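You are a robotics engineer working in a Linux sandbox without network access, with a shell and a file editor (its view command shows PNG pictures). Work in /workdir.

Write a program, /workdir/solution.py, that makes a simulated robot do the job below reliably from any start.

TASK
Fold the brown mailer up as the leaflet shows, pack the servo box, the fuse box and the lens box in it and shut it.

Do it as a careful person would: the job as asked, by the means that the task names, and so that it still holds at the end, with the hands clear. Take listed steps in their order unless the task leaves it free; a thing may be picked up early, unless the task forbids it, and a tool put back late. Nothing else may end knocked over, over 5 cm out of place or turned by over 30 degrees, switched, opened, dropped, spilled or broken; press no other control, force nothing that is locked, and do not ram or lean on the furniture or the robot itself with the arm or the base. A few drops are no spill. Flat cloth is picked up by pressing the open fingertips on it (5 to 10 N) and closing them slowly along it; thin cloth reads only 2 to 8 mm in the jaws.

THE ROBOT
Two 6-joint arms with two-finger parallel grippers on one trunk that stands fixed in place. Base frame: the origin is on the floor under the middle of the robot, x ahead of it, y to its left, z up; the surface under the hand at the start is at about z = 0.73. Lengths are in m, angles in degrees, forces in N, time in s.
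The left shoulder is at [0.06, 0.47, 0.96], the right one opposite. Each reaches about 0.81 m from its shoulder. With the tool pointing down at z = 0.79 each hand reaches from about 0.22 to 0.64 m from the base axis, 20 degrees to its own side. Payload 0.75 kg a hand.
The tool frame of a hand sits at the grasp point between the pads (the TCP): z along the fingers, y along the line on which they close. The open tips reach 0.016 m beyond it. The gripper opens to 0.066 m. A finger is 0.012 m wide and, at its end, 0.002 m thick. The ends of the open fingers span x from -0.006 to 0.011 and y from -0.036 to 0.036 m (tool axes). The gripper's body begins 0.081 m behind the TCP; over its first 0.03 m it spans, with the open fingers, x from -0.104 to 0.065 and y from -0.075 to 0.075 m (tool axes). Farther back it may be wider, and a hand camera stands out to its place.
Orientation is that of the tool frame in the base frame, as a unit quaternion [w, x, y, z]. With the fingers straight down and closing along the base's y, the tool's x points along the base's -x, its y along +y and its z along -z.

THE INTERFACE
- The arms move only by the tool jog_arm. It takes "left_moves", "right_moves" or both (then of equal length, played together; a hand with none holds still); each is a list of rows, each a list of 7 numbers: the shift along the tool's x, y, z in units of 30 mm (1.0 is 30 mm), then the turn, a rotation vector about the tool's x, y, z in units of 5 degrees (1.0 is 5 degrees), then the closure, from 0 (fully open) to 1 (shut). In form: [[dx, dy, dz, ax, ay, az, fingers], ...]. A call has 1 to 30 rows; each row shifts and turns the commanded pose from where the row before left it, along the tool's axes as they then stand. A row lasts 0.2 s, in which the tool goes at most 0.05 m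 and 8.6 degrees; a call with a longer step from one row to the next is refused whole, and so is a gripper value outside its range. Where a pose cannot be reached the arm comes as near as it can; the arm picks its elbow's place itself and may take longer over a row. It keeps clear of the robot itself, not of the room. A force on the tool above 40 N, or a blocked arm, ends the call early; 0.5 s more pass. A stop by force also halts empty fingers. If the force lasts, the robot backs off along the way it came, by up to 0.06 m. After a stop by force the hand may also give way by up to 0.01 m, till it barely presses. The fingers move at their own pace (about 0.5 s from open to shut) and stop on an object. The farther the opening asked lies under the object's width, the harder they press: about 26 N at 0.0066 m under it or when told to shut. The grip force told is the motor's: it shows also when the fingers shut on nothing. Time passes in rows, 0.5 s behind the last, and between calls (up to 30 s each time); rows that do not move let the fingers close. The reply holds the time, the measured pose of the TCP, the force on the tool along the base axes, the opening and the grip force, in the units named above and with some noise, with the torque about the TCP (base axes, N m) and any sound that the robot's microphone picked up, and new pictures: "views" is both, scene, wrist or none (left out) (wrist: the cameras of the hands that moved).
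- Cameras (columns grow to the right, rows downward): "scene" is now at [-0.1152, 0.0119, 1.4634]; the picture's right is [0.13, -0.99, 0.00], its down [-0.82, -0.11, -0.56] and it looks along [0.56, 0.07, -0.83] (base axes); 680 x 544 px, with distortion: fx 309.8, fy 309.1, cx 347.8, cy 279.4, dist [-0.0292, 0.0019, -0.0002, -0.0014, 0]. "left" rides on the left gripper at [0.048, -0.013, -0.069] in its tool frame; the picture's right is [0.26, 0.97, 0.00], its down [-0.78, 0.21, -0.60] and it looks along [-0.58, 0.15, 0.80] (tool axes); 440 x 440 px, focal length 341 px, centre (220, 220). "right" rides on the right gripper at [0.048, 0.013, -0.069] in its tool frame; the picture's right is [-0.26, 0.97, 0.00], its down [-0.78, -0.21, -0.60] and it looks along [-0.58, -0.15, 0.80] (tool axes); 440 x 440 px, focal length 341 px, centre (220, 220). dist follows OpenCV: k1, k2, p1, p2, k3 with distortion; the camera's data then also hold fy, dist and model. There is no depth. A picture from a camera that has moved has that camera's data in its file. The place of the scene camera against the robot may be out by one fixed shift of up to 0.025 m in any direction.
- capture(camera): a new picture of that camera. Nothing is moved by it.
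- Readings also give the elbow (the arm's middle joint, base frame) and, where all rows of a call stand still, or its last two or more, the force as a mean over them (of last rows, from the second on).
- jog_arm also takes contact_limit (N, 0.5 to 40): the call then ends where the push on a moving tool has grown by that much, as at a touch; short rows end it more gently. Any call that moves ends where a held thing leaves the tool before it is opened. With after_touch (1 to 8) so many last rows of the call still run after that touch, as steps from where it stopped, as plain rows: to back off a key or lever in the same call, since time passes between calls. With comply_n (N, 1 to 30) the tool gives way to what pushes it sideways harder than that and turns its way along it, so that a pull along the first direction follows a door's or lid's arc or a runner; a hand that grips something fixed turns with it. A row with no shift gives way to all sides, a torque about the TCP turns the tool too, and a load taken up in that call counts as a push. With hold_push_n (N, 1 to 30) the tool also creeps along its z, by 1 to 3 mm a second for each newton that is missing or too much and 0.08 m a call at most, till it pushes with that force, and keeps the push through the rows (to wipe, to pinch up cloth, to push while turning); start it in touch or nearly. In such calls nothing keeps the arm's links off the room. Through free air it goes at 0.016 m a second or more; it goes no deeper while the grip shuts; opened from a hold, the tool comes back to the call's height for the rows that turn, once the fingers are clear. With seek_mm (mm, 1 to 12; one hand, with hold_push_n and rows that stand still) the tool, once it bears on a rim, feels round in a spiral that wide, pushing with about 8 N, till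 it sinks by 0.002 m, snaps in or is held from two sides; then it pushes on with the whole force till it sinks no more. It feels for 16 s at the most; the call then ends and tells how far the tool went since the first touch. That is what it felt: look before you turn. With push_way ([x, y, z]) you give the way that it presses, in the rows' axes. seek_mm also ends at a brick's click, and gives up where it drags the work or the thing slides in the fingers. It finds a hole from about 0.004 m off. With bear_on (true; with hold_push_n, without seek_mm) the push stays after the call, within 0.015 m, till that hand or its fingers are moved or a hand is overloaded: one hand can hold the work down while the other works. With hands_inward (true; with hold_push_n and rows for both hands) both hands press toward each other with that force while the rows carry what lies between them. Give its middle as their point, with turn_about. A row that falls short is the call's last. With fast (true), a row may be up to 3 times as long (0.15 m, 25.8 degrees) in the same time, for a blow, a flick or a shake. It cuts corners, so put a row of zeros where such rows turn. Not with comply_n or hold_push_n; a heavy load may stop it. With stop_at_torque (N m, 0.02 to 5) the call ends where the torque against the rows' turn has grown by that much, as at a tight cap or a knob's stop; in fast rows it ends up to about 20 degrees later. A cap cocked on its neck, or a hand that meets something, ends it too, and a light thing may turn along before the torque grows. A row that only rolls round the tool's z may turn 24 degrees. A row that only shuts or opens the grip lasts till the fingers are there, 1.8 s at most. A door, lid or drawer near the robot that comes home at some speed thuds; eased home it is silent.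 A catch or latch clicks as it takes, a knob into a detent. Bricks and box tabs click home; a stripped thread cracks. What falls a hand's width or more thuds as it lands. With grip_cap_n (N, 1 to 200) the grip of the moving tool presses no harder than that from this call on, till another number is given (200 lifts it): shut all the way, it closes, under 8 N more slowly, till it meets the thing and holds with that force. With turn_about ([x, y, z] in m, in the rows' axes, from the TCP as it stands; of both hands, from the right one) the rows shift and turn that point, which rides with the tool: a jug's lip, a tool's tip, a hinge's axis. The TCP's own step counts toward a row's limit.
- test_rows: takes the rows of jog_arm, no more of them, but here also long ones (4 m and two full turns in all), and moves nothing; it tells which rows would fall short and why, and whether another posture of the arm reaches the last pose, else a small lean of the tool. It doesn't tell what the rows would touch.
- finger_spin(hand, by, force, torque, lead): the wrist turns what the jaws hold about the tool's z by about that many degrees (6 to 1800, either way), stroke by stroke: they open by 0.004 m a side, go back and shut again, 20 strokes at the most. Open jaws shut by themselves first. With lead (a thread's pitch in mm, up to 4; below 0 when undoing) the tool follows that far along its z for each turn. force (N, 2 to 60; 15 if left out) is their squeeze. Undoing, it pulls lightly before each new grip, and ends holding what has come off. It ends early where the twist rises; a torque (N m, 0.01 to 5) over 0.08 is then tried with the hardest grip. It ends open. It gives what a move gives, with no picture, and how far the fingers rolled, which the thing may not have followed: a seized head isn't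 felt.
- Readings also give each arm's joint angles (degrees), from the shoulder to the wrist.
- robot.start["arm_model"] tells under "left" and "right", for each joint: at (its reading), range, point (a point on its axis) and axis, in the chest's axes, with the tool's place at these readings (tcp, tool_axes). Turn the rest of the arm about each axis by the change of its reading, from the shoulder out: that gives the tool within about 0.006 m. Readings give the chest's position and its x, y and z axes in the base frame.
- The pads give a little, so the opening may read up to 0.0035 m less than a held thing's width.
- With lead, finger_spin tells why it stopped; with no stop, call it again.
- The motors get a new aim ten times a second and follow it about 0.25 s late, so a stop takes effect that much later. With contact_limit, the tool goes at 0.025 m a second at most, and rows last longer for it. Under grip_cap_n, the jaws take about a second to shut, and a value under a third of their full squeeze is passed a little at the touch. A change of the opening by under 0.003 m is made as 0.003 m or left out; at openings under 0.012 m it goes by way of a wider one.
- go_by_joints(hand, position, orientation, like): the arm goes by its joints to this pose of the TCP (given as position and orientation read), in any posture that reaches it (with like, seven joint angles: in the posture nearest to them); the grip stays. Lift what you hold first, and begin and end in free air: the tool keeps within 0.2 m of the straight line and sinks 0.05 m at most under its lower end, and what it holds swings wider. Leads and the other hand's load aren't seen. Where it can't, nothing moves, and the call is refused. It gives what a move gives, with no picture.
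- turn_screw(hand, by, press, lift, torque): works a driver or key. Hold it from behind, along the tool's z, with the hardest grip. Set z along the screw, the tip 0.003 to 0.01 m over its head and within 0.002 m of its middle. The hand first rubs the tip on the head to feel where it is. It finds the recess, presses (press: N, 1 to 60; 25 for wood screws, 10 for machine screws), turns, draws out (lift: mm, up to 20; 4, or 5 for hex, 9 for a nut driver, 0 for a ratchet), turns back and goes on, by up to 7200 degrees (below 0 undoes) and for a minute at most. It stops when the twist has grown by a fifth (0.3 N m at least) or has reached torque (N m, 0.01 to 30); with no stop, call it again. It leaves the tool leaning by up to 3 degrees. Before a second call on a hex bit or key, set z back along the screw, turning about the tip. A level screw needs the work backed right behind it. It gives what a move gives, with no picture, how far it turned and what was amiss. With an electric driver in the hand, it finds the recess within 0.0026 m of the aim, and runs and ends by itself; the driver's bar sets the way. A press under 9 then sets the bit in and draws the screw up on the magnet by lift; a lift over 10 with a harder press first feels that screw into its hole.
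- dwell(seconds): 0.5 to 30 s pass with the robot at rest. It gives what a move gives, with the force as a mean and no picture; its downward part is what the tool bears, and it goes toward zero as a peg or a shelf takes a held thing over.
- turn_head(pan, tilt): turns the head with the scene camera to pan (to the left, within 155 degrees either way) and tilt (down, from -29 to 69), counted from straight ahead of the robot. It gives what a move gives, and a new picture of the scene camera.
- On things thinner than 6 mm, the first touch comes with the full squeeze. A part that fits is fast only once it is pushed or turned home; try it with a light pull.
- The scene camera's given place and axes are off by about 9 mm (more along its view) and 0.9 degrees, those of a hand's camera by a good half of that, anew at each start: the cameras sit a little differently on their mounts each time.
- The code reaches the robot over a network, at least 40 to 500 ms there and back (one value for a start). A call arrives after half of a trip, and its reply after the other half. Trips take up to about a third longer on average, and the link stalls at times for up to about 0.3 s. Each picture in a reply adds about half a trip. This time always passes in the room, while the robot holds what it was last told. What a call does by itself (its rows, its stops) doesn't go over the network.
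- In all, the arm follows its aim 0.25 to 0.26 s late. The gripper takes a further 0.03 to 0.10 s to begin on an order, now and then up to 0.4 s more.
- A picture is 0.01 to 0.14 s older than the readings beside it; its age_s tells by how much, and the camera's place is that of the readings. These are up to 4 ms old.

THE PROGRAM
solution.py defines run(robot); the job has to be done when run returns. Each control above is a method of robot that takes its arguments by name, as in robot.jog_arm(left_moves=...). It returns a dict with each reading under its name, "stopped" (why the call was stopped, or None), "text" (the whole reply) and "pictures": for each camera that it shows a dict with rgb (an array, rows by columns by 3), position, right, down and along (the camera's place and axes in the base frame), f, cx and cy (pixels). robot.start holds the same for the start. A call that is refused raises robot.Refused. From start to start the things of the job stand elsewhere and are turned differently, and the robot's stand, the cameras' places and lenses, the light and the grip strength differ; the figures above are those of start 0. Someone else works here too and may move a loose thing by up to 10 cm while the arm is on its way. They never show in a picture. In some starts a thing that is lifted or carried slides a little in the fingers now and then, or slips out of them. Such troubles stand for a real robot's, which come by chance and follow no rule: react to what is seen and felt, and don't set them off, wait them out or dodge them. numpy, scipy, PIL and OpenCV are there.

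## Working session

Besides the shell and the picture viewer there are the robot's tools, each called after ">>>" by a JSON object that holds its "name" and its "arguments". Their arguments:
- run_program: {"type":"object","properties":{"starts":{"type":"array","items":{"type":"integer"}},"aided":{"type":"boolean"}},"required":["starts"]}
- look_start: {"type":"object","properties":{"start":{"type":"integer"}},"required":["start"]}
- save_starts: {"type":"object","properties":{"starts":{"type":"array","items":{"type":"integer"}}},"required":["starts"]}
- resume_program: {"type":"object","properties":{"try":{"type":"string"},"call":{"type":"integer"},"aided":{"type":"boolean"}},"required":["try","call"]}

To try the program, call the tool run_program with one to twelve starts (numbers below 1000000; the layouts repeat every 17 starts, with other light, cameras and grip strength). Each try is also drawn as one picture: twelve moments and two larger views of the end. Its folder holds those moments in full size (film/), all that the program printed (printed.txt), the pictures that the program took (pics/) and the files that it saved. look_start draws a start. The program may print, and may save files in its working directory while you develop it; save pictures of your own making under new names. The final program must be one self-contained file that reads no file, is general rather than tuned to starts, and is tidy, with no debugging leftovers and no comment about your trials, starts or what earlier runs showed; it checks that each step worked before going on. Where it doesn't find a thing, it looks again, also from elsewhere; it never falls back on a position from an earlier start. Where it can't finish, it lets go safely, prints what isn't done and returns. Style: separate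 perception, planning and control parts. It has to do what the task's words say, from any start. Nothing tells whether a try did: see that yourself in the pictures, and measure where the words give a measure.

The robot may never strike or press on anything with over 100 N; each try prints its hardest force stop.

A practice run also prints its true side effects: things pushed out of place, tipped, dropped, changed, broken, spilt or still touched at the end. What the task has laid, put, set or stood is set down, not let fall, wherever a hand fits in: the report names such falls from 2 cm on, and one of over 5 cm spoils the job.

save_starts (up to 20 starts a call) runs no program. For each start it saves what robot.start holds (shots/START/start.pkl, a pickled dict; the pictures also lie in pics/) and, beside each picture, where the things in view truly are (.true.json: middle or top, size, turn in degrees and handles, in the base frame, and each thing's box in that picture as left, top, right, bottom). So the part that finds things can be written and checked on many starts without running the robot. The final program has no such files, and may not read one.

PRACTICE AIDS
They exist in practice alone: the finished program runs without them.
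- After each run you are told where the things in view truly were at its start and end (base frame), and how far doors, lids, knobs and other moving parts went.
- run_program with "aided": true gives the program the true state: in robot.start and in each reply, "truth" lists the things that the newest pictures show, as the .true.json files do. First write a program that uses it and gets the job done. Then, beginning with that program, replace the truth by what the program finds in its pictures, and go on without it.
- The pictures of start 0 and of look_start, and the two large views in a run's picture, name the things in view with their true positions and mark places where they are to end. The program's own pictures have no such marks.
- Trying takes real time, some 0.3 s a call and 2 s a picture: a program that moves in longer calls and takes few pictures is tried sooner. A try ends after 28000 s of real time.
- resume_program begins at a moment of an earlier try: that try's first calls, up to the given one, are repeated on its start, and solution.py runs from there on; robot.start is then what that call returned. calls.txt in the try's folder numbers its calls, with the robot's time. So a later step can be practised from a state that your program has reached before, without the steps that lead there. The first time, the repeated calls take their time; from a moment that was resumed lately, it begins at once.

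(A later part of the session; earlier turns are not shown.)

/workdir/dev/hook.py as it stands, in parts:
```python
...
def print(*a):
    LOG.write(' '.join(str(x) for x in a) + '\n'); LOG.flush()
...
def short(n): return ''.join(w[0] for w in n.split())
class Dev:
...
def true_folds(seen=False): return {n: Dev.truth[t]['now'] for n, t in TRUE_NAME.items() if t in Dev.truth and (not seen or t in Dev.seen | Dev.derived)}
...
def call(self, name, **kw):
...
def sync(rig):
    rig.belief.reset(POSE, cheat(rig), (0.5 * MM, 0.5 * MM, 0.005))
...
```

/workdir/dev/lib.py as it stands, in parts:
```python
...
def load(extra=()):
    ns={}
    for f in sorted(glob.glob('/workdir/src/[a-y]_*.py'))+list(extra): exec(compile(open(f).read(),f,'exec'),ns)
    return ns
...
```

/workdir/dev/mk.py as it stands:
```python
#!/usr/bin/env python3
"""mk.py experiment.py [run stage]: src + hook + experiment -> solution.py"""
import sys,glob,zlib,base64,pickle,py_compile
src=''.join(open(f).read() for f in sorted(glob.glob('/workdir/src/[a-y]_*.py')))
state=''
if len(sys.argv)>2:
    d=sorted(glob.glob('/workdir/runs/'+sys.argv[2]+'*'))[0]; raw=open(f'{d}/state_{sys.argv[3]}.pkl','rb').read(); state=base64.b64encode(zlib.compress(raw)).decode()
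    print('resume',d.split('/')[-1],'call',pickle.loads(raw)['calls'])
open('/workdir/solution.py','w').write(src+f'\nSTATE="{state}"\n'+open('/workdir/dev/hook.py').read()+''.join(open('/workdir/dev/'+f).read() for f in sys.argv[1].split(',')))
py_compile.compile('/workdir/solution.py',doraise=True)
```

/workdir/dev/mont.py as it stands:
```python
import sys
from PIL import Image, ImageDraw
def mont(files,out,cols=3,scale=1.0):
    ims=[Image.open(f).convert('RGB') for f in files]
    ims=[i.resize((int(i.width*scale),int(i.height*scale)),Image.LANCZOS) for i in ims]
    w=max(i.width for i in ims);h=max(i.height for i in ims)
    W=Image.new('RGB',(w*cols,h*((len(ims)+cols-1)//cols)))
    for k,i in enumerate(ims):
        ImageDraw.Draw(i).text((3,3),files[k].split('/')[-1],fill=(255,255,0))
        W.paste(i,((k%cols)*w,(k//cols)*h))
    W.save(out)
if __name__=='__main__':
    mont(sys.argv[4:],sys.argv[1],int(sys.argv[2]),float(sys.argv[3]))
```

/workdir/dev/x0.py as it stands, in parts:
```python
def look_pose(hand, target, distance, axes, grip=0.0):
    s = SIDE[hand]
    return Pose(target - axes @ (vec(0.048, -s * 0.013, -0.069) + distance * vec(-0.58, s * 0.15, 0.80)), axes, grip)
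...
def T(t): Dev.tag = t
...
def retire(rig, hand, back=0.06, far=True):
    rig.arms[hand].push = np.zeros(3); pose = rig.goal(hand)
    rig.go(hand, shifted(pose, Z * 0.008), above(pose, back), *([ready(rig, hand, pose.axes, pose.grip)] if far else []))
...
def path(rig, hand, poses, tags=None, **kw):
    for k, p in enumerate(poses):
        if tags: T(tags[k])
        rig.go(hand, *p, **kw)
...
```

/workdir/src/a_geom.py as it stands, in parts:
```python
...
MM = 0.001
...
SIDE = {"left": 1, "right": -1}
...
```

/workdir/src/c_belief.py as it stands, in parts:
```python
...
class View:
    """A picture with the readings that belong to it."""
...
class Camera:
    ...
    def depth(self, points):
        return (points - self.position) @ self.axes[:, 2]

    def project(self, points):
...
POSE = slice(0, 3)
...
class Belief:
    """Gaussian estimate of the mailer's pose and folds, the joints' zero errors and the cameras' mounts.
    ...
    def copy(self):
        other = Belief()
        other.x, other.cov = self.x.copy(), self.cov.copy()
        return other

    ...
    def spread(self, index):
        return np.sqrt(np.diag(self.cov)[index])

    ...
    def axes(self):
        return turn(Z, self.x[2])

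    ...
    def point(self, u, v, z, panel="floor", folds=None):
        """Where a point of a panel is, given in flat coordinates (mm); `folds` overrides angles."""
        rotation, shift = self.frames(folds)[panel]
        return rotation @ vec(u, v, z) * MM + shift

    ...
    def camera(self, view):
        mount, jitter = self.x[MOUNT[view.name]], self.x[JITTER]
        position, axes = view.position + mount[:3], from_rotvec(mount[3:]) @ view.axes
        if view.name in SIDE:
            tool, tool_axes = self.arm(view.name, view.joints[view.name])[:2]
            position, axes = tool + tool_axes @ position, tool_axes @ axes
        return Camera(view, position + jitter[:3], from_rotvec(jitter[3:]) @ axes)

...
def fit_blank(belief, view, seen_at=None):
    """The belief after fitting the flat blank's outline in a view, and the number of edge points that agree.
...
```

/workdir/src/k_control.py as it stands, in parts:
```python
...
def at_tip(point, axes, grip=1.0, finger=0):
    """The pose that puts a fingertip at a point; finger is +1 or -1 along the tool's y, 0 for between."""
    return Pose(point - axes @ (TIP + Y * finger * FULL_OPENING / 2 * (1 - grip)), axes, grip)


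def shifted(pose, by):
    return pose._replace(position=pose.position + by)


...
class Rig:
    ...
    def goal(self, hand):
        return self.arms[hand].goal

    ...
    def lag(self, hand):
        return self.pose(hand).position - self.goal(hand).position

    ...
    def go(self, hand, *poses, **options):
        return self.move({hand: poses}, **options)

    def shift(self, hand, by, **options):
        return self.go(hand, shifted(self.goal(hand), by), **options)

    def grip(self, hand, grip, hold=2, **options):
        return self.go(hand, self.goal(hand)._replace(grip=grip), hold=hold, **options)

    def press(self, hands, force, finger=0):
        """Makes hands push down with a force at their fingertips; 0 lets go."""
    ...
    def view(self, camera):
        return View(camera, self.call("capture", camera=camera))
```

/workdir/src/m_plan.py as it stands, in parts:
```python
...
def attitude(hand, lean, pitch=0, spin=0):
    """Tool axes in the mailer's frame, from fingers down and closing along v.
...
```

View /workdir/start0/pics/000_scene.png

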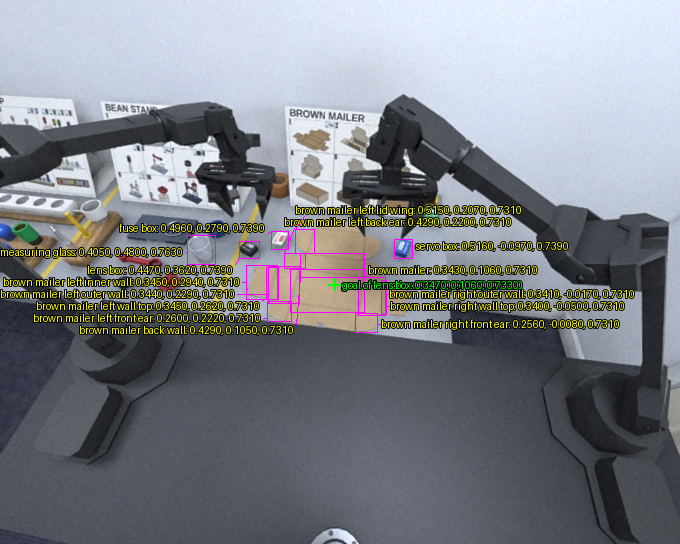

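```bash
cd /workdir && bash dev/L 214 240 260; ls runs/060*; ls runs/060*/pics | tail; python3 - <<'E'
import pickle,glob
L=pickle.load(open(glob.glob('runs/060*/log.pkl')[0],'rb'))
t=L[-1]['truth']
for k,v in t.items(): print(k,v)
E
```

```text
/workdir/runs/060_start4
#214 wall4.5 r:7,-102,75 e-1,2,-2 F-3,-7,3 w34.2/0 M390,20,8 f=78 b=80 lfe=104 lbe=107 rfe=96 rbe=88 ro=72 rt=4 ri=26
#215 wall5.0 r:7,-83,76 e-2,5,-2 F-2,-7,4 w34.2/0 M390,20,8 f=78 b=80 lfe=104 lbe=107 rfe=96 rbe=89 ro=87 rt=4 ri=26
#216 wall5.0 l:5,69,49 e0,-0,-1 F-3,1,16 w18.4/0 M390,20,8 f=84 b=87 lfe=104 lbe=110 rfe=96 rbe=89 ro=87 rt=4 ri=26
#217 wall5.0 l:7,69,49 e2,-1,-0 F7,-4,14 w15.4/0 M390,20,8 f=88 b=87 lfe=104 lbe=111 lw=-1 rfe=96 rbe=89 ro=88 rt=4 ri=25
== U at call 217 M390,20,8 f=88 b=87 lfe=104 lbe=111 lw=-1 rfe=96 rbe=89 ro=88 rt=4 ri=25
#218 wall5.5 r:8,-87,72 e1,-3,-3 F-6,-12,8 w33.6/0 M391,23,10 f=88 b=88 lfe=106 lbe=114 lw=-1 rfe=96 rbe=93 ro=91 rt=16 ri=33
#219 wall6.0 r:8,-81,68 e1,-2,-4 F-3,-8,10 w34.0/0 M391,23,10 f=88 b=88 lfe=106 lbe=114 lw=-1 rfe=96 rbe=94 ro=91 rt=52 ri=34
#220 wall6.5 r:8,-80,64 e0,-3,-4 F-3,-4,9 w34.4/0 M391,23,10 f=88 b=88 lfe=106 lbe=113 lw=-1 rfe=96 rbe=93 ro=90 rt=77 ri=30
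#221 wall7.0 r:8,-80,61 e1,-5,-2 F-5,-5,9 w34.4/0 M391,23,10 f=88 b=88 lfe=106 lbe=113 lw=-1 rfe=96 rbe=89 ro=89 rt=93 ri=30
#222 wall7.5 r:10,-80,59 e2,-5,-1 F-5,-4,11 w34.6/1 M391,23,10 f=88 b=88 lfe=106 lbe=113 lw=-1 rfe=89 rbe=89 ro=88 rt=98 ri=32
#223 wall8.0 r:11,-79,58 e3,-4,1 F-4,-3,10 w34.6/1 M391,23,10 f=88 b=88 lfe=106 lbe=113 lw=-1 rfe=89 rbe=89 ro=88 rt=98 ri=35
#224 wall8.0 M391,23,10 f=88 b=88 lfe=106 lbe=113 lw=-1 rfe=89 rbe=89 ro=88 rt=98 ri=35
== T at call 224 M391,23,10 f=88 b=88 lfe=106 lbe=113 lw=-1 rfe=89 rbe=89 ro=88 rt=98 ri=35
   near r:ri=3
#225 wall8.5 r:13,-74,50 e5,-3,1 F-2,-2,8 w34.8/1 M391,23,10 f=88 b=88 lfe=106 lbe=113 lw=-1 rfe=89 rbe=89 ro=89 rt=98 ri=46
   near r:ri=-1
#226 wall9.0 r:13,-72,41 e5,-2,1 F-2,-3,6 w34.8/1 M391,23,10 f=88 b=88 lfe=106 lbe=113 lw=-1 rfe=89 rbe=89 ro=89 rt=98 ri=56
   near r:ri=-1
#227 wall9.5 r:13,-71,33 e5,-1,2 F-0,1,5 w32.0/1 M391,23,10 f=88 b=88 lfe=106 lbe=113 lw=-1 rfe=89 rbe=89 ro=89 rt=98 ri=62
   near r:ri=-1
#228 wall10.0 r:13,-70,28 e4,3,6 F-2,2,9 w29.8/2 M391,23,10 f=88 b=88 lfe=106 lbe=113 lw=-1 rfe=89 rbe=89 ro=89 rt=98 ri=62
== S1 at call 228 M391,23,10 f=88 b=88 lfe=106 lbe=113 lw=-1 rfe=89 rbe=89 ro=89 rt=98 ri=62
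#229 pinch r:9,-74,22 e-2,6,2 F-5,-7,6 w19.2/20 M391,23,10 f=89 b=88 lfe=106 lbe=113 lw=-1 rfe=90 rbe=90 ro=90 rt=83 ri=83
#230 pinch r:12,-81,22 e1,4,2 F-5,-6,6 w8.4/21 M391,27,11 f=91 b=90 lfe=109 lbe=116 lw=-4 rfe=90 rbe=90 ro=90 rt=70 ri=110
#231 pinch M391,27,11 f=91 b=90 lfe=109 lbe=116 lw=-4 rfe=90 rbe=90 ro=90 rt=70 ri=110 right
== S2 at call 231 M391,27,11 f=91 b=90 lfe=109 lbe=116 lw=-4 rfe=90 rbe=90 ro=90 rt=70 ri=110
#232 open r:11,-73,22 e0,4,1 F-1,-2,0 w26.4/0 M391,27,11 f=91 b=90 lfe=109 lbe=116 lw=-4 rfe=90 rbe=90 ro=90 rt=70 ri=109
#233 open r:-17,-78,82 e1,-1,-2 F4,7,-3 w26.4/0 M391,27,11 f=91 b=90 lfe=109 lbe=116 lw=-4 rfe=90 rbe=90 ro=90 rt=70 ri=109
#234 open M391,27,11 f=91 b=90 lfe=109 lbe=116 lw=-4 rfe=90 rbe=90 ro=90 rt=70 ri=109
#235 open M391,27,11 f=91 b=90 lfe=109 lbe=116 lw=-4 rfe=90 rbe=90 ro=90 rt=70 ri=109 right
calls.txt
film
film.png
log.pkl
log.txt
pics
printed.txt
solution.py
state_S1.pkl
state_S2.pkl
state_T.pkl
state_U.pkl
261_scene.json
261_scene.png
291_right.json
291_right.png
295_right.json
295_right.png
brown mailer {'name': 'brown mailer', 'centre': [0.391, 0.027, 0.731], 'size': [0.186, 0.113, 0.003], 'yaw': -79.0, 'tilt': 0, 'foot_top_z': [0.73, 0.733]}
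servo box {'name': 'servo box', 'centre': [0.539, -0.201, 0.739], 'size': [0.058, 0.036, 0.018], 'yaw': -20.0, 'tilt': 0, 'foot_top_z': [0.73, 0.748]}
inside {'name': 'brown mailer inside', 'top': [0.395, 0.027, 0.733], 'size': [0.142, 0.086], 'yaw': -79.0}
fuse box {'name': 'fuse box', 'centre': [0.296, 0.344, 0.739], 'size': [0.05, 0.034, 0.018], 'yaw': -11.0, 'tilt': 0, 'foot_top_z': [0.73, 0.748]}
lens box {'name': 'lens box', 'centre': [0.403, 0.298, 0.739], 'size': [0.044, 0.036, 0.018], 'yaw': 87.0, 'tilt': 0, 'foot_top_z': [0.73, 0.748]}
right outer wall {'name': 'brown mailer right outer wall', 'centre': [0.409, -0.065, 0.761], 'moves': 'turns', 'axis': [-0.98, -0.2, 0.0], 'pivot': [0.409, -0.065, 0.731], 'now': 89.9, 'shut_open': [90.0, 0.0]}
right wall top {'name': 'brown mailer right wall top', 'centre': [0.409, -0.062, 0.792], 'moves': 'turns', 'axis': [-0.98, -0.2, 0.0], 'pivot': [0.409, -0.065, 0.791], 'now': 69.5, 'shut_open': [90.0, 0.0]}
right back ear {'name': 'brown mailer right back ear', 'centre': [0.44, -0.056, 0.76], 'handles': [[0.421, -0.059, 0.756]], 'moves': 'turns', 'axis': [-0.01, 0.0, -1.0], 'pivot': [0.464, -0.05, 0.762], 'now': 89.5, 'shut_open': [90.0, 0.0]}
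right inner wall {'name': 'brown mailer right inner wall', 'centre': [0.408, -0.058, 0.764], 'handles': [[0.408, -0.057, 0.743]], 'moves': 'turns', 'axis': [-0.98, -0.2, 0.0], 'pivot': [0.408, -0.059, 0.793], 'now': 109.0, 'shut_open': [90.0, 0.0]}
left back ear {'name': 'brown mailer left back ear', 'centre': [0.409, 0.111, 0.76], 'handles': [[0.394, 0.099, 0.756]], 'moves': 'turns', 'axis': [0.01, 0.0, 1.0], 'pivot': [0.429, 0.126, 0.762], 'now': 116.3, 'shut_open': [90.0, 0.0]}
right front ear {'name': 'brown mailer right front ear', 'centre': [0.378, -0.068, 0.759], 'handles': [[0.397, -0.064, 0.755]], 'moves': 'turns', 'axis': [0.02, 0.0, 1.0], 'pivot': [0.354, -0.072, 0.762], 'now': 89.5, 'shut_open': [90.0, 0.0]}
left inner wall {'name': 'brown mailer left inner wall', 'centre': [0.366, 0.193, 0.743], 'handles': [[0.364, 0.213, 0.751]], 'moves': 'turns', 'axis': [0.99, 0.14, 0.0], 'pivot': [0.37, 0.167, 0.732], 'now': 23.3, 'shut_open': [90.0, 0.0]}
left wall top {'name': 'brown mailer left wall top', 'centre': [0.369, 0.174, 0.732], 'moves': 'turns', 'axis': [0.99, 0.14, 0.0], 'pivot': [0.369, 0.17, 0.732], 'now': -0.2, 'shut_open': [90.0, 0.0]}
right lid wing {'name': 'brown mailer right lid wing', 'centre': [0.467, -0.064, 0.846], 'handles': [[0.47, -0.084, 0.858]], 'moves': 'turns', 'axis': [-0.04, -0.01, -1.0], 'pivot': [0.465, -0.042, 0.844], 'now': 4.8, 'shut_open': [90.0, 0.0]}
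back wall {'name': 'brown mailer back wall', 'centre': [0.447, 0.038, 0.761], 'moves': 'turns', 'axis': [0.2, -0.98, 0.0], 'pivot': [0.446, 0.038, 0.731], 'now': 89.7, 'shut_open': [90.0, 0.0]}
left outer wall {'name': 'brown mailer left outer wall', 'centre': [0.367, 0.147, 0.732], 'moves': 'turns', 'axis': [0.98, 0.2, 0.0], 'pivot': [0.373, 0.118, 0.731], 'now': 0.7, 'shut_open': [90.0, 0.0]}
measuring glass {'name': 'measuring glass', 'centre': [0.405, 0.43, 0.763], 'size': [0.058, 0.058, 0.066], 'yaw': -70.0, 'tilt': 0, 'foot_top_z': [0.73, 0.796]}
left front ear {'name': 'brown mailer left front ear', 'centre': [0.343, 0.1, 0.759], 'handles': [[0.363, 0.098, 0.755]], 'moves': 'turns', 'axis': [-0.02, 0.0, -1.0], 'pivot': [0.319, 0.104, 0.762], 'now': 109.3, 'shut_open': [90.0, 0.0]}
hopper cover {'name': 'hopper cover', 'centre': [0.3, 0.495, 0.742], 'size': [0.057, 0.057, 0.024], 'yaw': -90.0, 'tilt': 0, 'foot_top_z': [0.73, 0.754]}
left lid wing {'name': 'brown mailer left lid wing', 'centre': [0.43, 0.14, 0.846], 'handles': [[0.428, 0.16, 0.858]], 'moves': 'turns', 'axis': [0.04, 0.01, 1.0], 'pivot': [0.433, 0.119, 0.844], 'now': -3.6, 'shut_open': [90.0, 0.0]}
glass cradle {'name': 'glass cradle', 'centre': [0.51, 0.435, 0.742], 'size': [0.058, 0.058, 0.024], 'yaw': -90.0, 'tilt': 0, 'foot_top_z': [0.73, 0.754]}
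lid {'name': 'brown mailer lid', 'centre': [0.468, 0.03, 0.843], 'moves': 'turns', 'axis': [0.14, -0.99, 0.0], 'pivot': [0.457, 0.029, 0.79], 'now': -0.8, 'shut_open': [90.0, 0.0]}
front wall {'name': 'brown mailer front wall', 'centre': [0.336, 0.016, 0.761], 'moves': 'turns', 'axis': [-0.2, 0.98, 0.0], 'pivot': [0.336, 0.016, 0.731], 'now': 91.1, 'shut_open': [90.0, 0.0]}
tuck flap {'name': 'brown mailer tuck flap', 'centre': [0.493, 0.016, 0.92], 'handles': [[0.498, 0.017, 0.938]], 'moves': 'turns', 'axis': [0.1, -0.99, 0.0], 'pivot': [0.487, 0.016, 0.895], 'now': 0.3, 'shut_open': [90.0, 0.0]}
chalk box {'name': 'chalk box', 'centre': [0.67, -0.232, 0.742], 'size': [0.05, 0.05, 0.024], 'yaw': -86.0, 'tilt': 0, 'foot_top_z': [0.73, 0.754]}
```

```bash
cd /workdir && python3 - <<'E'
import pickle,glob
L=pickle.load(open(glob.glob('runs/060*/log.pkl')[0],'rb'))
for e in L:
    if e['n'] in (230,): print(e['reply']['text']); print(e['reply'].keys())
E
grep -il "click\|sound" runs/*/log.txt runs/*/printed.txt | head; grep -ih "click\|sound\|thud" runs/*/log.txt | head -5; python3 dev/mont.py /tmp/m.png 2 1.8 runs/060*/pics/291_right.png runs/060*/pics/295_right.png
```

```text
time: 521.1
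left_position: [0.3795, 0.0826, 0.79]
left_orientation: [0.405, 0.549, 0.702, -0.204]
left_contact_force: [2.9, -0.6, 13.9]
left_mean force: [3.19, -2.48, 13.41]
left_wrist_torque: [0.18, 0.05, 0.03]
left_gripper_width: 0.016
left_finger_force: 0.1
left_joint angles: [43.9, 33.6, 0.0, 120.2, 145.4, 30.4, -173.2]
left_elbow: [0.2147, 0.32, 1.1771]
right_position: [0.4064, -0.0553, 0.7673]
right_orientation: [-0.019, 0.971, 0.094, 0.218]
right_contact_force: [-4.7, -6.3, 6.3]
right_mean force: [-4.41, -5.73, 5.83]
right_wrist_torque: [0.05, 0.02, 0.09]
right_gripper_width: 0.0084
right_finger_force: 20.9
right_joint angles: [56.7, 42.7, 0.0, 87.1, -31.4, 36.3, -111.1]
right_elbow: [0.196, -0.2631, 1.14]
right joints allow a turn about the tool's z of: [280.0, -60.0]
chest position: [-0.0002, 0.0, 0.96]
chest axes: [[1.0, 0.0, 0.0002], [0.0, 1.0, 0.0001], [-0.0002, -0.0001, 1.0]]
head pan, tilt: [-3.5, 52.7]
dict_keys(['stopped', 'text', 'time', 'left_position', 'left_orientation', 'left_contact_force', 'left_wrist_torque', 'left_gripper_width', 'left_finger_force', 'left_joint angles', 'left_elbow', 'right_position', 'right_orientation', 'right_contact_force', 'right_wrist_torque', 'right_gripper_width', 'right_finger_force', 'right_joint angles', 'right_elbow', 'chest position', 'chest axes', 'head pan, tilt', 'taken', 'pictures', 'arm_model', "right joints allow a turn about the tool's z of", 'left_mean force', 'right_mean force', "left joints allow a turn about the tool's z of"])
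```

View /tmp/m.png

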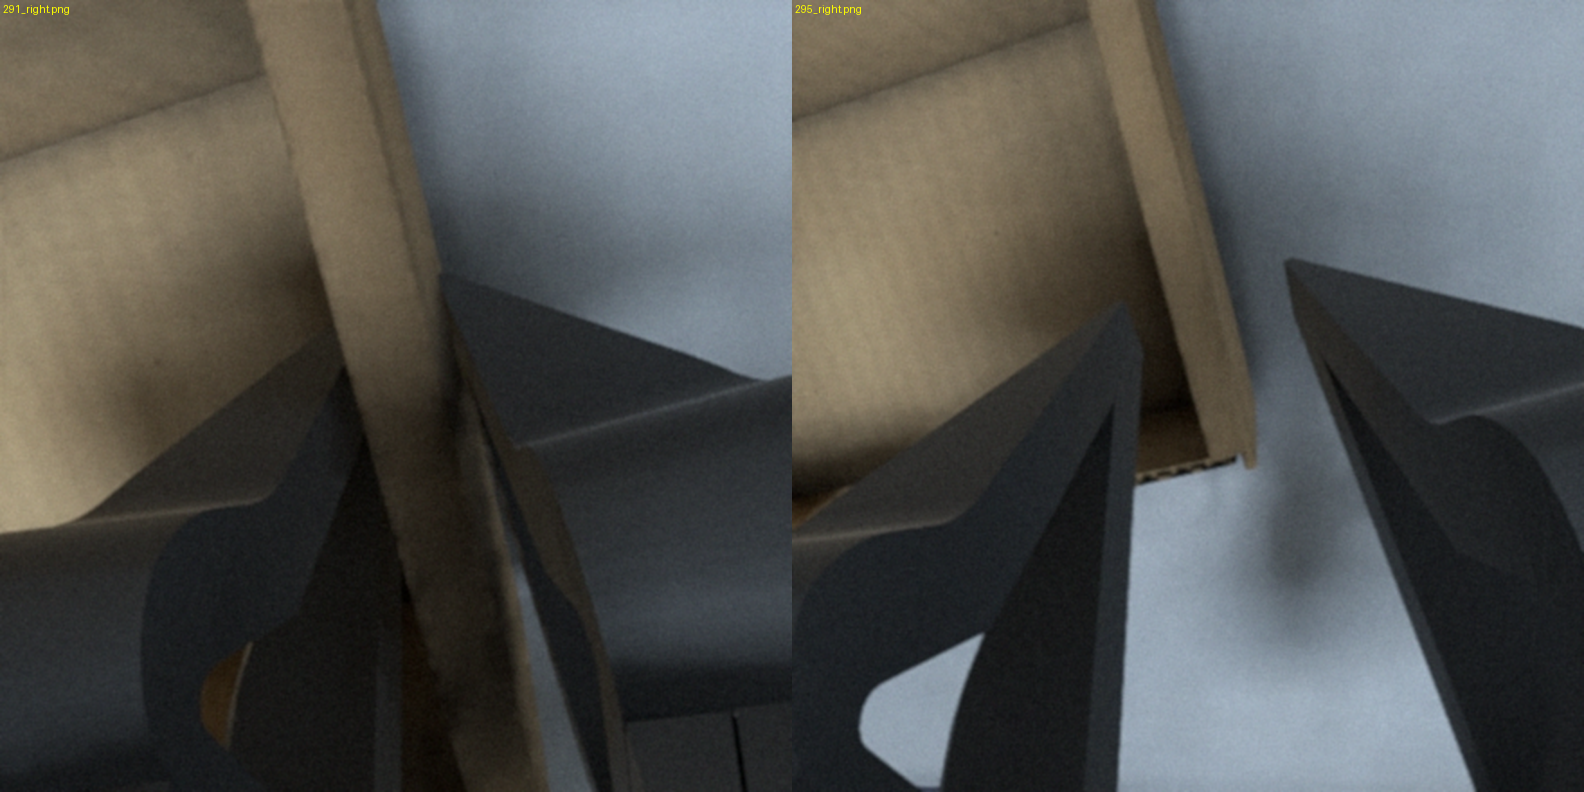

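```bash
cd /workdir && cat > dev/x4.py <<'E'
def main(rig, extra):
    h = 'right'; b = rig.belief; Dev.finger[h] = 0
    T('open'); rig.grip(h, 0.6); rig.shift(h, -rig.goal(h).axes[:, 2] * 0.06); sync(rig)
    def top(z, u=0): return at_tip(b.point(u, -88.0, z), b.axes @ attitude(h, 0, -24, 180), 1.0)
    rig.go(h, top(80), hold=2); rig.go(h, shifted(top(68), -rig.lag(h) * (1, 1, 0)), step=0.004); rig.shift(h, -Z * 0.003)
    for f in (4, 8, 14, 22, 30):
        T(f'press{f}'); rig.press([h], f); rig.call('dwell', seconds=1)
    rig.press([h], 0); rig.shift(h, Z * 0.04); rig.call('dwell', seconds=3)
    T('left off'); rig.arms['left'].push = np.zeros(3); rig.grip('left', 0.3); retire(rig, 'left'); rig.call('dwell', seconds=4)
    rig.go(h, rig.goal(h)._replace(grip=0.0))
    rig.go('left', look_pose('left', b.point(0, -85, 5), 0.2, b.axes @ attitude('left', 5, -15, 100))); rig.view('left'); rig.view('scene')
E
python3 dev/mk.py x0.py,x4.py 060 S2
```

```text
resume 060_start4 call 231
```

>>> {"name": "resume_program", "arguments": {"try": "060_start4", "call": 231, "aided": true}}

```text
start 4: the program ran to its end; ended at 561 s after 28 calls; force stops 0; side effects: none; picture: runs/061_start4/film.png
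truly, at the start (base frame, m): brown mailer middle [0.306, 0.06, 0.731], turned -89.0 degrees; servo box middle [0.438, -0.231, 0.739], turned -18.0 degrees; brown mailer inside top [0.31, 0.06, 0.733], turned -89.0 degrees; fuse box middle [0.296, 0.344, 0.739], turned -11.0 degrees; lens box middle [0.403, 0.298, 0.739], turned 87.0 degrees; brown mailer right outer wall middle [0.307, -0.063, 0.731], turned to -0.0 degrees (shut 90.0, open 0.0); brown mailer right wall top middle [0.307, -0.096, 0.731], turned to 0.0 degrees (shut 90.0, open 0.0); brown mailer right back ear middle [0.392, -0.054, 0.731], turned to 0.0 degrees (shut 90.0, open 0.0); brown mailer right inner wall middle [0.308, -0.129, 0.731], turned to 0.0 degrees (shut 90.0, open 0.0); brown mailer left back ear middle [0.39, 0.175, 0.731], turned to 0.0 degrees (shut 90.0, open 0.0); brown mailer right front ear middle [0.222, -0.056, 0.731], turned to -0.0 degrees (shut 90.0, open 0.0); brown mailer left inner wall middle [0.304, 0.248, 0.731], turned to 0.0 degrees (shut 90.0, open 0.0); brown mailer left wall top middle [0.305, 0.215, 0.731], turned to 0.0 degrees (shut 90.0, open 0.0); brown mailer right lid wing middle [0.478, -0.043, 0.731], turned to 0.0 degrees (shut 90.0, open 0.0); brown mailer back wall middle [0.392, 0.06, 0.731], turned to -0.0 degrees (shut 90.0, open 0.0); brown mailer left outer wall middle [0.305, 0.183, 0.731], turned to -0.0 degrees (shut 90.0, open 0.0)
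truly, at the end (base frame, m): brown mailer middle [0.385, 0.034, 0.731], turned -76.0 degrees; servo box middle [0.539, -0.201, 0.739], turned -20.0 degrees; fuse box middle [0.296, 0.344, 0.739], turned -11.0 degrees; lens box middle [0.403, 0.298, 0.739], turned 87.0 degrees; brown mailer right wall top middle [0.407, -0.053, 0.792], turned to 69.7 degrees (shut 90.0, open 0.0); brown mailer right lid wing middle [0.48, -0.049, 0.845], turned to 4.8 degrees (shut 90.0, open 0.0); brown mailer front wall middle [0.331, 0.021, 0.761], turned to 91.2 degrees (shut 90.0, open 0.0); brown mailer right inner wall middle [0.406, -0.049, 0.764], turned to 107.9 degrees (shut 90.0, open 0.0); brown mailer right outer wall middle [0.408, -0.056, 0.761], turned to 89.8 degrees (shut 90.0, open 0.0); brown mailer lid middle [0.456, 0.052, 0.844], turned to -1.6 degrees (shut 90.0, open 0.0); brown mailer right front ear middle [0.377, -0.061, 0.759], turned to 89.5 degrees (shut 90.0, open 0.0); brown mailer right back ear middle [0.442, -0.044, 0.763], turned to 89.5 degrees (shut 90.0, open 0.0); brown mailer back wall middle [0.444, 0.049, 0.761], turned to 82.5 degrees (shut 90.0, open 0.0); brown mailer left front ear middle [0.333, 0.112, 0.759], turned to 94.5 degrees (shut 90.0, open 0.0); brown mailer left back ear middle [0.397, 0.131, 0.763], turned to 89.1 degrees (shut 90.0, open 0.0); brown mailer left lid wing middle [0.431, 0.153, 0.845], turned to -1.5 degrees (shut 90.0, open 0.0)
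truly, parts that move: brown mailer right outer wall turns from 90 (shut) to 0 (open) degrees: -0 at the start, -0 to 90.6 on the way, 89.8 at the end; brown mailer right wall top turns from 90 (shut) to 0 (open) degrees: 0 at the start, -0.6 to 98.5 on the way, 69.7 at the end; brown mailer right back ear turns from 90 (shut) to 0 (open) degrees: 0 at the start, 0 to 93.7 on the way, 89.5 at the end; brown mailer right inner wall turns from 90 (shut) to 0 (open) degrees: 0 at the start, 0 to 109.9 on the way, 107.9 at the end; brown mailer left back ear turns from 90 (shut) to 0 (open) degrees: 0 at the start, 0 to 116.4 on the way, 89.1 at the end; brown mailer right front ear turns from 90 (shut) to 0 (open) degrees: -0 at the start, -0 to 96.5 on the way, 89.5 at the end; brown mailer left inner wall turns from 90 (shut) to 0 (open) degrees: 0 at the start, 0 to 23.3 on the way, 23.3 at the end; brown mailer left wall top turns from 90 (shut) to 0 (open) degrees: 0 at the start, -0.2 to 0 on the way, -0.2 at the end
FAILED
```

```bash
cd /workdir && bash dev/L 0 999 200
```

```text
/workdir/runs/061_start4
#232 open r:11,-86,21 e0,4,1 F-2,-4,-0 w26.4/0 M391,27,11 f=91 b=90 lfe=109 lbe=116 lw=-4 rfe=90 rbe=90 ro=90 rt=70 ri=109
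#233 open r:-13,-90,72 e1,-0,-2 F4,6,-4 w26.4/0 M391,27,11 f=91 b=90 lfe=109 lbe=116 lw=-4 rfe=90 rbe=90 ro=90 rt=70 ri=109
#234 open r:1,-89,78 e1,-1,-2 F-4,-7,2 w0.0/23 M391,27,11 f=91 b=90 lfe=109 lbe=116 lw=-4 rfe=90 rbe=90 ro=90 rt=70 ri=109
#235 open r:0,-89,66 e2,-1,-2 F2,0,3 w0.0/23 M391,27,11 f=91 b=90 lfe=109 lbe=116 lw=-4 rfe=90 rbe=90 ro=90 rt=70 ri=109
#236 open r:1,-89,66 e2,-1,1 F-2,-3,8 w0.0/23 M391,27,11 f=91 b=90 lfe=109 lbe=116 lw=-4 rfe=90 rbe=90 ro=90 rt=70 ri=109
#237 press4 r:1,-89,66 e2,-1,1 F-3,-5,7 w0.0/23 M391,27,11 f=91 b=90 lfe=109 lbe=116 lw=-4 rfe=90 rbe=90 ro=90 rt=70 ri=109
#238 press4 r:1,-89,66 e2,-1,1 F-0,-3,10 w0.0/24 M391,27,11 f=91 b=90 lfe=109 lbe=116 lw=-4 rfe=90 rbe=90 ro=90 rt=70 ri=109
#239 press4 M391,27,11 f=91 b=90 lfe=109 lbe=116 lw=-4 rfe=90 rbe=90 ro=90 rt=70 ri=109
#240 press8 r:1,-88,65 e2,-1,0 F2,0,11 w0.0/23 M391,27,11 f=91 b=90 lfe=109 lbe=116 lw=-4 rfe=90 rbe=90 ro=90 rt=70 ri=109
#241 press8 r:1,-89,65 e2,-1,0 F0,-1,14 w0.0/23 M391,27,11 f=91 b=90 lfe=109 lbe=116 lw=-4 rfe=90 rbe=90 ro=90 rt=70 ri=109
#242 press8 M391,27,11 f=91 b=90 lfe=109 lbe=116 lw=-4 rfe=90 rbe=90 ro=90 rt=70 ri=108
#243 press14 r:0,-88,65 e2,-1,0 F2,3,16 w0.0/24 M391,27,11 f=91 b=90 lfe=109 lbe=116 lw=-4 rfe=90 rbe=90 ro=90 rt=70 ri=108
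#244 press14 r:0,-88,65 e2,-1,0 F1,-2,16 w0.0/23 M391,27,11 f=91 b=90 lfe=109 lbe=116 lw=-4 rfe=90 rbe=90 ro=90 rt=70 ri=108
#245 press14 M391,27,11 f=91 b=90 lfe=109 lbe=116 lw=-4 rfe=90 rbe=90 ro=90 rt=70 ri=108
#246 press22 r:0,-88,65 e2,-1,0 F2,1,20 w0.0/23 M391,27,11 f=91 b=90 lfe=109 lbe=116 lw=-4 rfe=90 rbe=90 ro=90 rt=70 ri=108
#247 press22 r:0,-88,65 e2,-1,0 F4,2,24 w0.0/23 M391,27,11 f=91 b=90 lfe=109 lbe=116 lw=-4 rfe=90 rbe=90 ro=90 rt=70 ri=108
#248 press22 M391,27,11 f=91 b=90 lfe=109 lbe=116 lw=-4 rfe=90 rbe=90 ro=90 rt=70 ri=108
#249 press30 r:0,-88,65 e2,-1,0 F6,7,26 w0.0/23 M391,27,11 f=91 b=90 lfe=109 lbe=116 lw=-4 rfe=90 rbe=90 ro=90 rt=70 ri=108
#250 press30 r:-0,-88,65 e2,-1,0 F5,4,30 w0.0/23 M391,27,11 f=91 b=90 lfe=109 lbe=116 lw=-4 rfe=90 rbe=90 ro=90 rt=70 ri=108
#251 press30 M391,27,11 f=91 b=90 lfe=109 lbe=116 lw=-4 rfe=90 rbe=90 ro=90 rt=70 ri=108
#252 press30 r:1,-87,66 e2,0,1 F-0,-1,-2 w0.0/23 M391,27,11 f=91 b=90 lfe=110 lbe=116 lw=-4 rfe=90 rbe=90 ro=90 rt=70 ri=108
#253 press30 r:-0,-87,103 e1,0,-2 F0,-0,-4 w0.0/24 M391,27,11 f=91 b=90 lfe=110 lbe=116 lw=-4 rfe=90 ro=90 rt=70 ri=108
#254 press30 M391,27,11 f=91 b=90 lfe=110 lbe=116 lw=-4 rfe=90 ro=90 rt=70 ri=108
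   near l:lw=-1
#255 left off l:6,47,53 e1,-3,3 F-1,2,-1 w45.8/0 M385,34,14 f=91 b=82 l=-2 lfe=104 lbe=89 rfe=90 ro=90 rt=70 ri=108
   near l:lw=-1
#256 left off l:-7,217,180 e-0,-1,1 F4,-3,-2 w45.8/0 M385,34,14 f=91 b=82 l=-2 lw=-2 rfe=90 rbe=90 ro=90 rt=70 ri=108
#257 left off M385,34,14 f=91 b=82 l=-2 lw=-2 rfe=90 rbe=90 ro=90 rt=70 ri=108
#258 left off r:-0,-85,107 e1,2,2 F0,-1,-4 w66.0/0 M385,34,14 f=91 b=82 l=-2 lw=-2 rfe=90 rbe=90 ro=90 rt=70 ri=108
   near l:hand=1
#259 left off l:-18,10,87 e0,20,18 F-5,13,6 w66.0/0 M385,34,14 f=91 b=82 l=-2 lfe=94 lbe=89 rfe=90 rbe=90 ro=90 rt=70 ri=108 left hand out of reach, approached as far as the arm can: row 9 (row 9: the
Traceback (most recent call last):
  File "solution.py", line 798, in run
    try: main(rig, extra)
         ~~~~^^^^^^^^^^^^
  File "solution.py", line 1032, in main
    rig.go('left', look_pose('left', b.point(0, -85, 5), 0.2, b.axes @ attitude('left', 5, -15, 100))); rig.view('left'); rig.view('scene')
    ~~~~~~^^^^^^^^^^^^^^^^^^^^^^^^^^^^^^^^^^^^^^^^^^^^^^^^^^^^^^^^^^^^^^^^^^^^^^^^^^^^^^^^^^^^^^^^^^^^
  File "solution.py", line 642, in go
    return self.move({hand: poses}, **options)
           ~~~~~~~~~^^^^^^^^^^^^^^^^^^^^^^^^^^
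  File "solution.py", line 816, in move
    return _move(self, paths, *a, **kw)
  File "solution.py", line 631, in move
    raise Failure(f"a move was cut short: {reply['stopped'] or 'out of reach'}")
<run_path>.Failure: a move was cut short: out of reach
```

```bash
cd /workdir && cat dev/maps.py | head -20; python3 - <<'E'
import sys; sys.path.insert(0,'dev')
from lib import *
import glob,pickle
from PIL import Image
out=[]
for d in sorted(glob.glob('runs/0[2-6]*/log.pkl')):
    try: L=pickle.load(open(d,'rb'))
    except Exception: continue
    for e in L:
        for name in e['reply'].get('pictures',{}):
            if name=='scene': continue
            b=Belief(); b.x=e['x']; v=View(name,e['reply']); c=b.camera(v)
            for s in (1,-1):
                p=b.point(0,s*86,3); px=c.project(p); dist=np.linalg.norm(p-c.position)
                if (px>60).all() and (px<380).all() and c.depth(p)>0 and b.spread(POSE)[0]<1: out.append((dist,d,e['n'],name,s))
out.sort(); print(len(out)); 
for o in out[:14]: print(o)
E
```

```text
import pickle,numpy as np,cv2
def top(p,res=0.003,z=0.733):
    xs=np.arange(0.75,0.1,-res); ys=np.arange(0.6,-0.42,-res); X,Y=np.meshgrid(xs,ys,indexing='ij')
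    R=np.array([p['right'],p['down'],p['along']]); P=np.stack([X,Y,0*X+z],-1).reshape(-1,3)
    x,_=cv2.projectPoints((P-p['position'])@R.T,np.zeros(3),np.zeros(3),np.array([[p['f'],0,p['cx']],[0,p['fy'],p['cy']],[0,0,1]]),np.array(p['dist'],float))
    return cv2.remap(p['rgb'],x.reshape(X.shape+(2,)).astype('f4'),None,cv2.INTER_LINEAR)
if __name__=='__main__':
  ims=[]
  for s in range(17):
    if s==4: continue
    p=pickle.load(open(f'shots/{s}/start.pkl','rb'))['pictures']['scene']; m=top(p,0.0032).copy()
    px=lambda x,y:(int((0.6-y)/0.0032),int((0.75-x)/0.0032))
    cv2.line(m,px(0.1,0),px(0.75,0),(255,0,0),1)
    for x in(0.3,0.6): cv2.line(m,px(x,0.03),px(x,-0.03),(255,0,0),1)
    cv2.putText(m,str(s),(3,195),0,0.6,(255,255,0),2); ims.append(m)
  cv2.imwrite('/tmp/m.png',np.vstack([np.hstack(ims[i:i+4]) for i in range(0,16,4)])[:,:,::-1])
37
(np.float64(0.12362181297532288), 'runs/060_start4/log.pkl', 231, 'right', -1)
(np.float64(0.13291951133101607), 'runs/051_start4/log.pkl', 222, 'right', -1)
(np.float64(0.1340600431301189), 'runs/055_start4/log.pkl', 223, 'right', -1)
(np.float64(0.1425208193248343), 'runs/059_start4/log.pkl', 227, 'right', -1)
(np.float64(0.14341001853839727), 'runs/052_start4/log.pkl', 245, 'right', -1)
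(np.float64(0.15436201184230483), 'runs/051_start4/log.pkl', 235, 'right', -1)
(np.float64(0.17151999948329003), 'runs/051_start4/log.pkl', 228, 'right', -1)
(np.float64(0.17553879442619405), 'runs/053_start4/log.pkl', 219, 'right', -1)
(np.float64(0.1756413612229015), 'runs/053_start4/log.pkl', 217, 'right', -1)
(np.float64(0.17564994025212646), 'runs/053_start4/log.pkl', 215, 'right', -1)
(np.float64(0.17573796089769575), 'runs/053_start4/log.pkl', 213, 'right', -1)
(np.float64(0.18267379811706586), 'runs/060_start4/log.pkl', 235, 'right', -1)
(np.float64(0.1830891529523364), 'runs/052_start4/log.pkl', 252, 'right', -1)
(np.float64(0.1835926967717032), 'runs/051_start4/log.pkl', 226, 'right', -1)
```

```bash
cd /workdir && python3 - <<'E'
import sys; sys.path.insert(0,'dev')
from lib import *
import glob,pickle
L=pickle.load(open(glob.glob('runs/020*/log.pkl')[0],'rb'))
xf=L[-1]['x']; tiles=[]
for e in L:
    for name in e['reply'].get('pictures',{}):
        if name=='scene': continue
        b=Belief(); b.x=xf.copy(); b.cov=np.eye(55)*1e-6; v=View(name,e['reply']); b2,n=fit_blank(b,v); c=b2.camera(v)
        s=SIDE[name]
        p=b2.point(0,s*86,3); px=c.project(p); dist=np.linalg.norm(p-c.position)
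        if (px>30).all() and (px<410).all():
            U,V=np.meshgrid(np.arange(-62,62,0.125),s*np.arange(76,100,0.125))
            P=b2.origin+np.stack([U,V,0*U+3],-1)@b2.axes.T*MM
            im=cv2.remap(v.rgb,c.project(P).astype('f4'),None,cv2.INTER_CUBIC)
            for vv in (80,85,90,95): cv2.line(im,(0,int((vv-76)*8)),(15,int((vv-76)*8)),(255,0,0),1); cv2.line(im,(480,int((vv-76)*8)),(510,int((vv-76)*8)),(255,0,0),1)
            cv2.putText(im,f'{e["n"]} {name} d={dist:.2f} cam={np.round(b2.axes.T@(c.position-b2.origin)*1000)}',(20,14),0,0.5,(255,255,0),1); tiles.append(im)
print(len(tiles)); cv2.imwrite('/tmp/m.png',np.vstack(tiles[:5])[:,:,::-1])
E
```

```text
8
```

View /tmp/m.png

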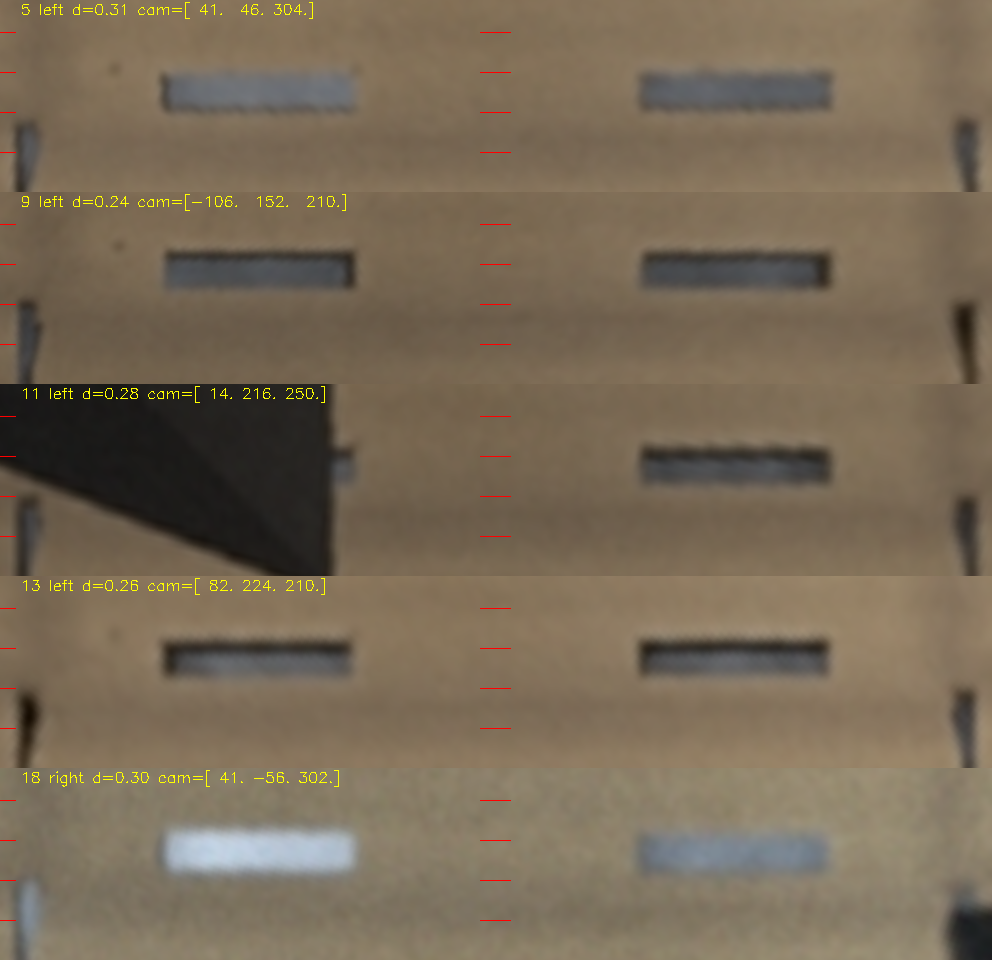

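```bash
cd /workdir && cat > dev/x4.py <<'E'
def exact(): print('     ', {short(n): a for n, a in true_folds(True).items() if n.startswith('right') or n in ('front', 'back')})
def main(rig, extra):
    h = 'right'; b = rig.belief; Dev.finger[h] = 0; sync(rig); exact()
    for f in (6, 12, 20, 28):
        T(f'press{f}'); rig.arms[h].push = -Z * f; rig.go(h, rig.goal(h), hold=4); exact()
    rig.arms[h].push = -Z * 0; rig.go(h, rig.goal(h), hold=1)
    T('open'); rig.grip(h, 0.75); exact(); sync(rig)
    def pinch(z=20): return at_tip(b.point(10, -89.7, z), b.axes @ attitude(h, 0, -24, 180), 1.0)
    T('low'); rig.go(h, pinch(11)._replace(grip=0.75), hold=2); rig.go(h, pinch(11), hold=5); exact()
    for f in (10, 20):
        T(f'press{f}'); rig.arms[h].push = -Z * f; rig.go(h, rig.goal(h), hold=4); exact()
    rig.arms[h].push = -Z * 0; rig.go(h, rig.goal(h), hold=1)
    T('open'); rig.grip(h, 0.6); exact(); rig.shift(h, -rig.goal(h).axes[:, 2] * 0.08); exact()
    rig.go(h, look_pose(h, b.point(0, -85, 5), 0.17, b.axes @ attitude(h, 10, -24, 240))); rig.view(h)
E
python3 dev/mk.py x0.py,x4.py 060 S2
```

```text
resume 060_start4 call 231
```

>>> {"name": "resume_program", "arguments": {"try": "060_start4", "call": 231, "aided": true}}

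```text
start 4: the program ran to its end; ended at 543 s after 14 calls; force stops 0; side effects: mailer left back ear is still touched; mailer left front ear is still touched; mailer left dust is still touched; picture: runs/062_start4/film.png
truly, at the start (base frame, m): brown mailer middle [0.306, 0.06, 0.731], turned -89.0 degrees; servo box middle [0.438, -0.231, 0.739], turned -18.0 degrees; brown mailer inside top [0.31, 0.06, 0.733], turned -89.0 degrees; fuse box middle [0.296, 0.344, 0.739], turned -11.0 degrees; lens box middle [0.403, 0.298, 0.739], turned 87.0 degrees; brown mailer right outer wall middle [0.307, -0.063, 0.731], turned to -0.0 degrees (shut 90.0, open 0.0); brown mailer right wall top middle [0.307, -0.096, 0.731], turned to 0.0 degrees (shut 90.0, open 0.0); brown mailer right back ear middle [0.392, -0.054, 0.731], turned to 0.0 degrees (shut 90.0, open 0.0); brown mailer right inner wall middle [0.308, -0.129, 0.731], turned to 0.0 degrees (shut 90.0, open 0.0); brown mailer left back ear middle [0.39, 0.175, 0.731], turned to 0.0 degrees (shut 90.0, open 0.0); brown mailer right front ear middle [0.222, -0.056, 0.731], turned to -0.0 degrees (shut 90.0, open 0.0); brown mailer left inner wall middle [0.304, 0.248, 0.731], turned to 0.0 degrees (shut 90.0, open 0.0); brown mailer left wall top middle [0.305, 0.215, 0.731], turned to 0.0 degrees (shut 90.0, open 0.0); brown mailer right lid wing middle [0.478, -0.043, 0.731], turned to 0.0 degrees (shut 90.0, open 0.0); brown mailer back wall middle [0.392, 0.06, 0.731], turned to -0.0 degrees (shut 90.0, open 0.0); brown mailer left outer wall middle [0.305, 0.183, 0.731], turned to -0.0 degrees (shut 90.0, open 0.0)
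truly, at the end (base frame, m): brown mailer middle [0.39, 0.027, 0.731], turned -79.0 degrees; brown mailer inside top [0.394, 0.028, 0.733], turned -79.0 degrees; fuse box middle [0.296, 0.344, 0.739], turned -11.0 degrees; lens box middle [0.403, 0.298, 0.739], turned 87.0 degrees; brown mailer right wall top middle [0.407, -0.061, 0.791], turned to 79.3 degrees (shut 90.0, open 0.0); brown mailer left back ear middle [0.408, 0.111, 0.76], turned to 116.7 degrees (shut 90.0, open 0.0); brown mailer left front ear middle [0.342, 0.1, 0.759], turned to 111.3 degrees (shut 90.0, open 0.0); brown mailer right inner wall middle [0.407, -0.057, 0.763], turned to 99.9 degrees (shut 90.0, open 0.0); brown mailer right outer wall middle [0.408, -0.064, 0.761], turned to 89.6 degrees (shut 90.0, open 0.0); brown mailer right back ear middle [0.438, -0.055, 0.76], turned to 89.5 degrees (shut 90.0, open 0.0); brown mailer right lid wing middle [0.466, -0.063, 0.846], turned to 4.8 degrees (shut 90.0, open 0.0); brown mailer left outer wall middle [0.366, 0.148, 0.732], turned to 0.6 degrees (shut 90.0, open 0.0); brown mailer back wall middle [0.445, 0.038, 0.761], turned to 89.8 degrees (shut 90.0, open 0.0); brown mailer left lid wing middle [0.429, 0.141, 0.846], turned to -3.8 degrees (shut 90.0, open 0.0); brown mailer front wall middle [0.335, 0.017, 0.761], turned to 91.3 degrees (shut 90.0, open 0.0); brown mailer lid middle [0.448, 0.039, 0.845], turned to -2.1 degrees (shut 90.0, open 0.0)
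truly, parts that move: brown mailer right outer wall turns from 90 (shut) to 0 (open) degrees: -0 at the start, -0 to 90 on the way, 89.6 at the end; brown mailer right wall top turns from 90 (shut) to 0 (open) degrees: 0 at the start, 0 to 79.4 on the way, 79.3 at the end; brown mailer right back ear turns from 90 (shut) to 0 (open) degrees: 0 at the start, 0 to 89.6 on the way, 89.5 at the end; brown mailer right inner wall turns from 90 (shut) to 0 (open) degrees: 0 at the start, 0 to 109.9 on the way, 99.9 at the end; brown mailer left back ear turns from 90 (shut) to 0 (open) degrees: 0 at the start, 0 to 116.9 on the way, 116.7 at the end; brown mailer right front ear turns from 90 (shut) to 0 (open) degrees: -0 at the start, -0 to -0 on the way, -0 at the end; brown mailer left inner wall turns from 90 (shut) to 0 (open) degrees: 0 at the start, 0 to 0 on the way, 0 at the end; brown mailer left wall top turns from 90 (shut) to 0 (open) degrees: 0 at the start, -0.2 to 0 on the way, -0.2 at the end
FAILED
```

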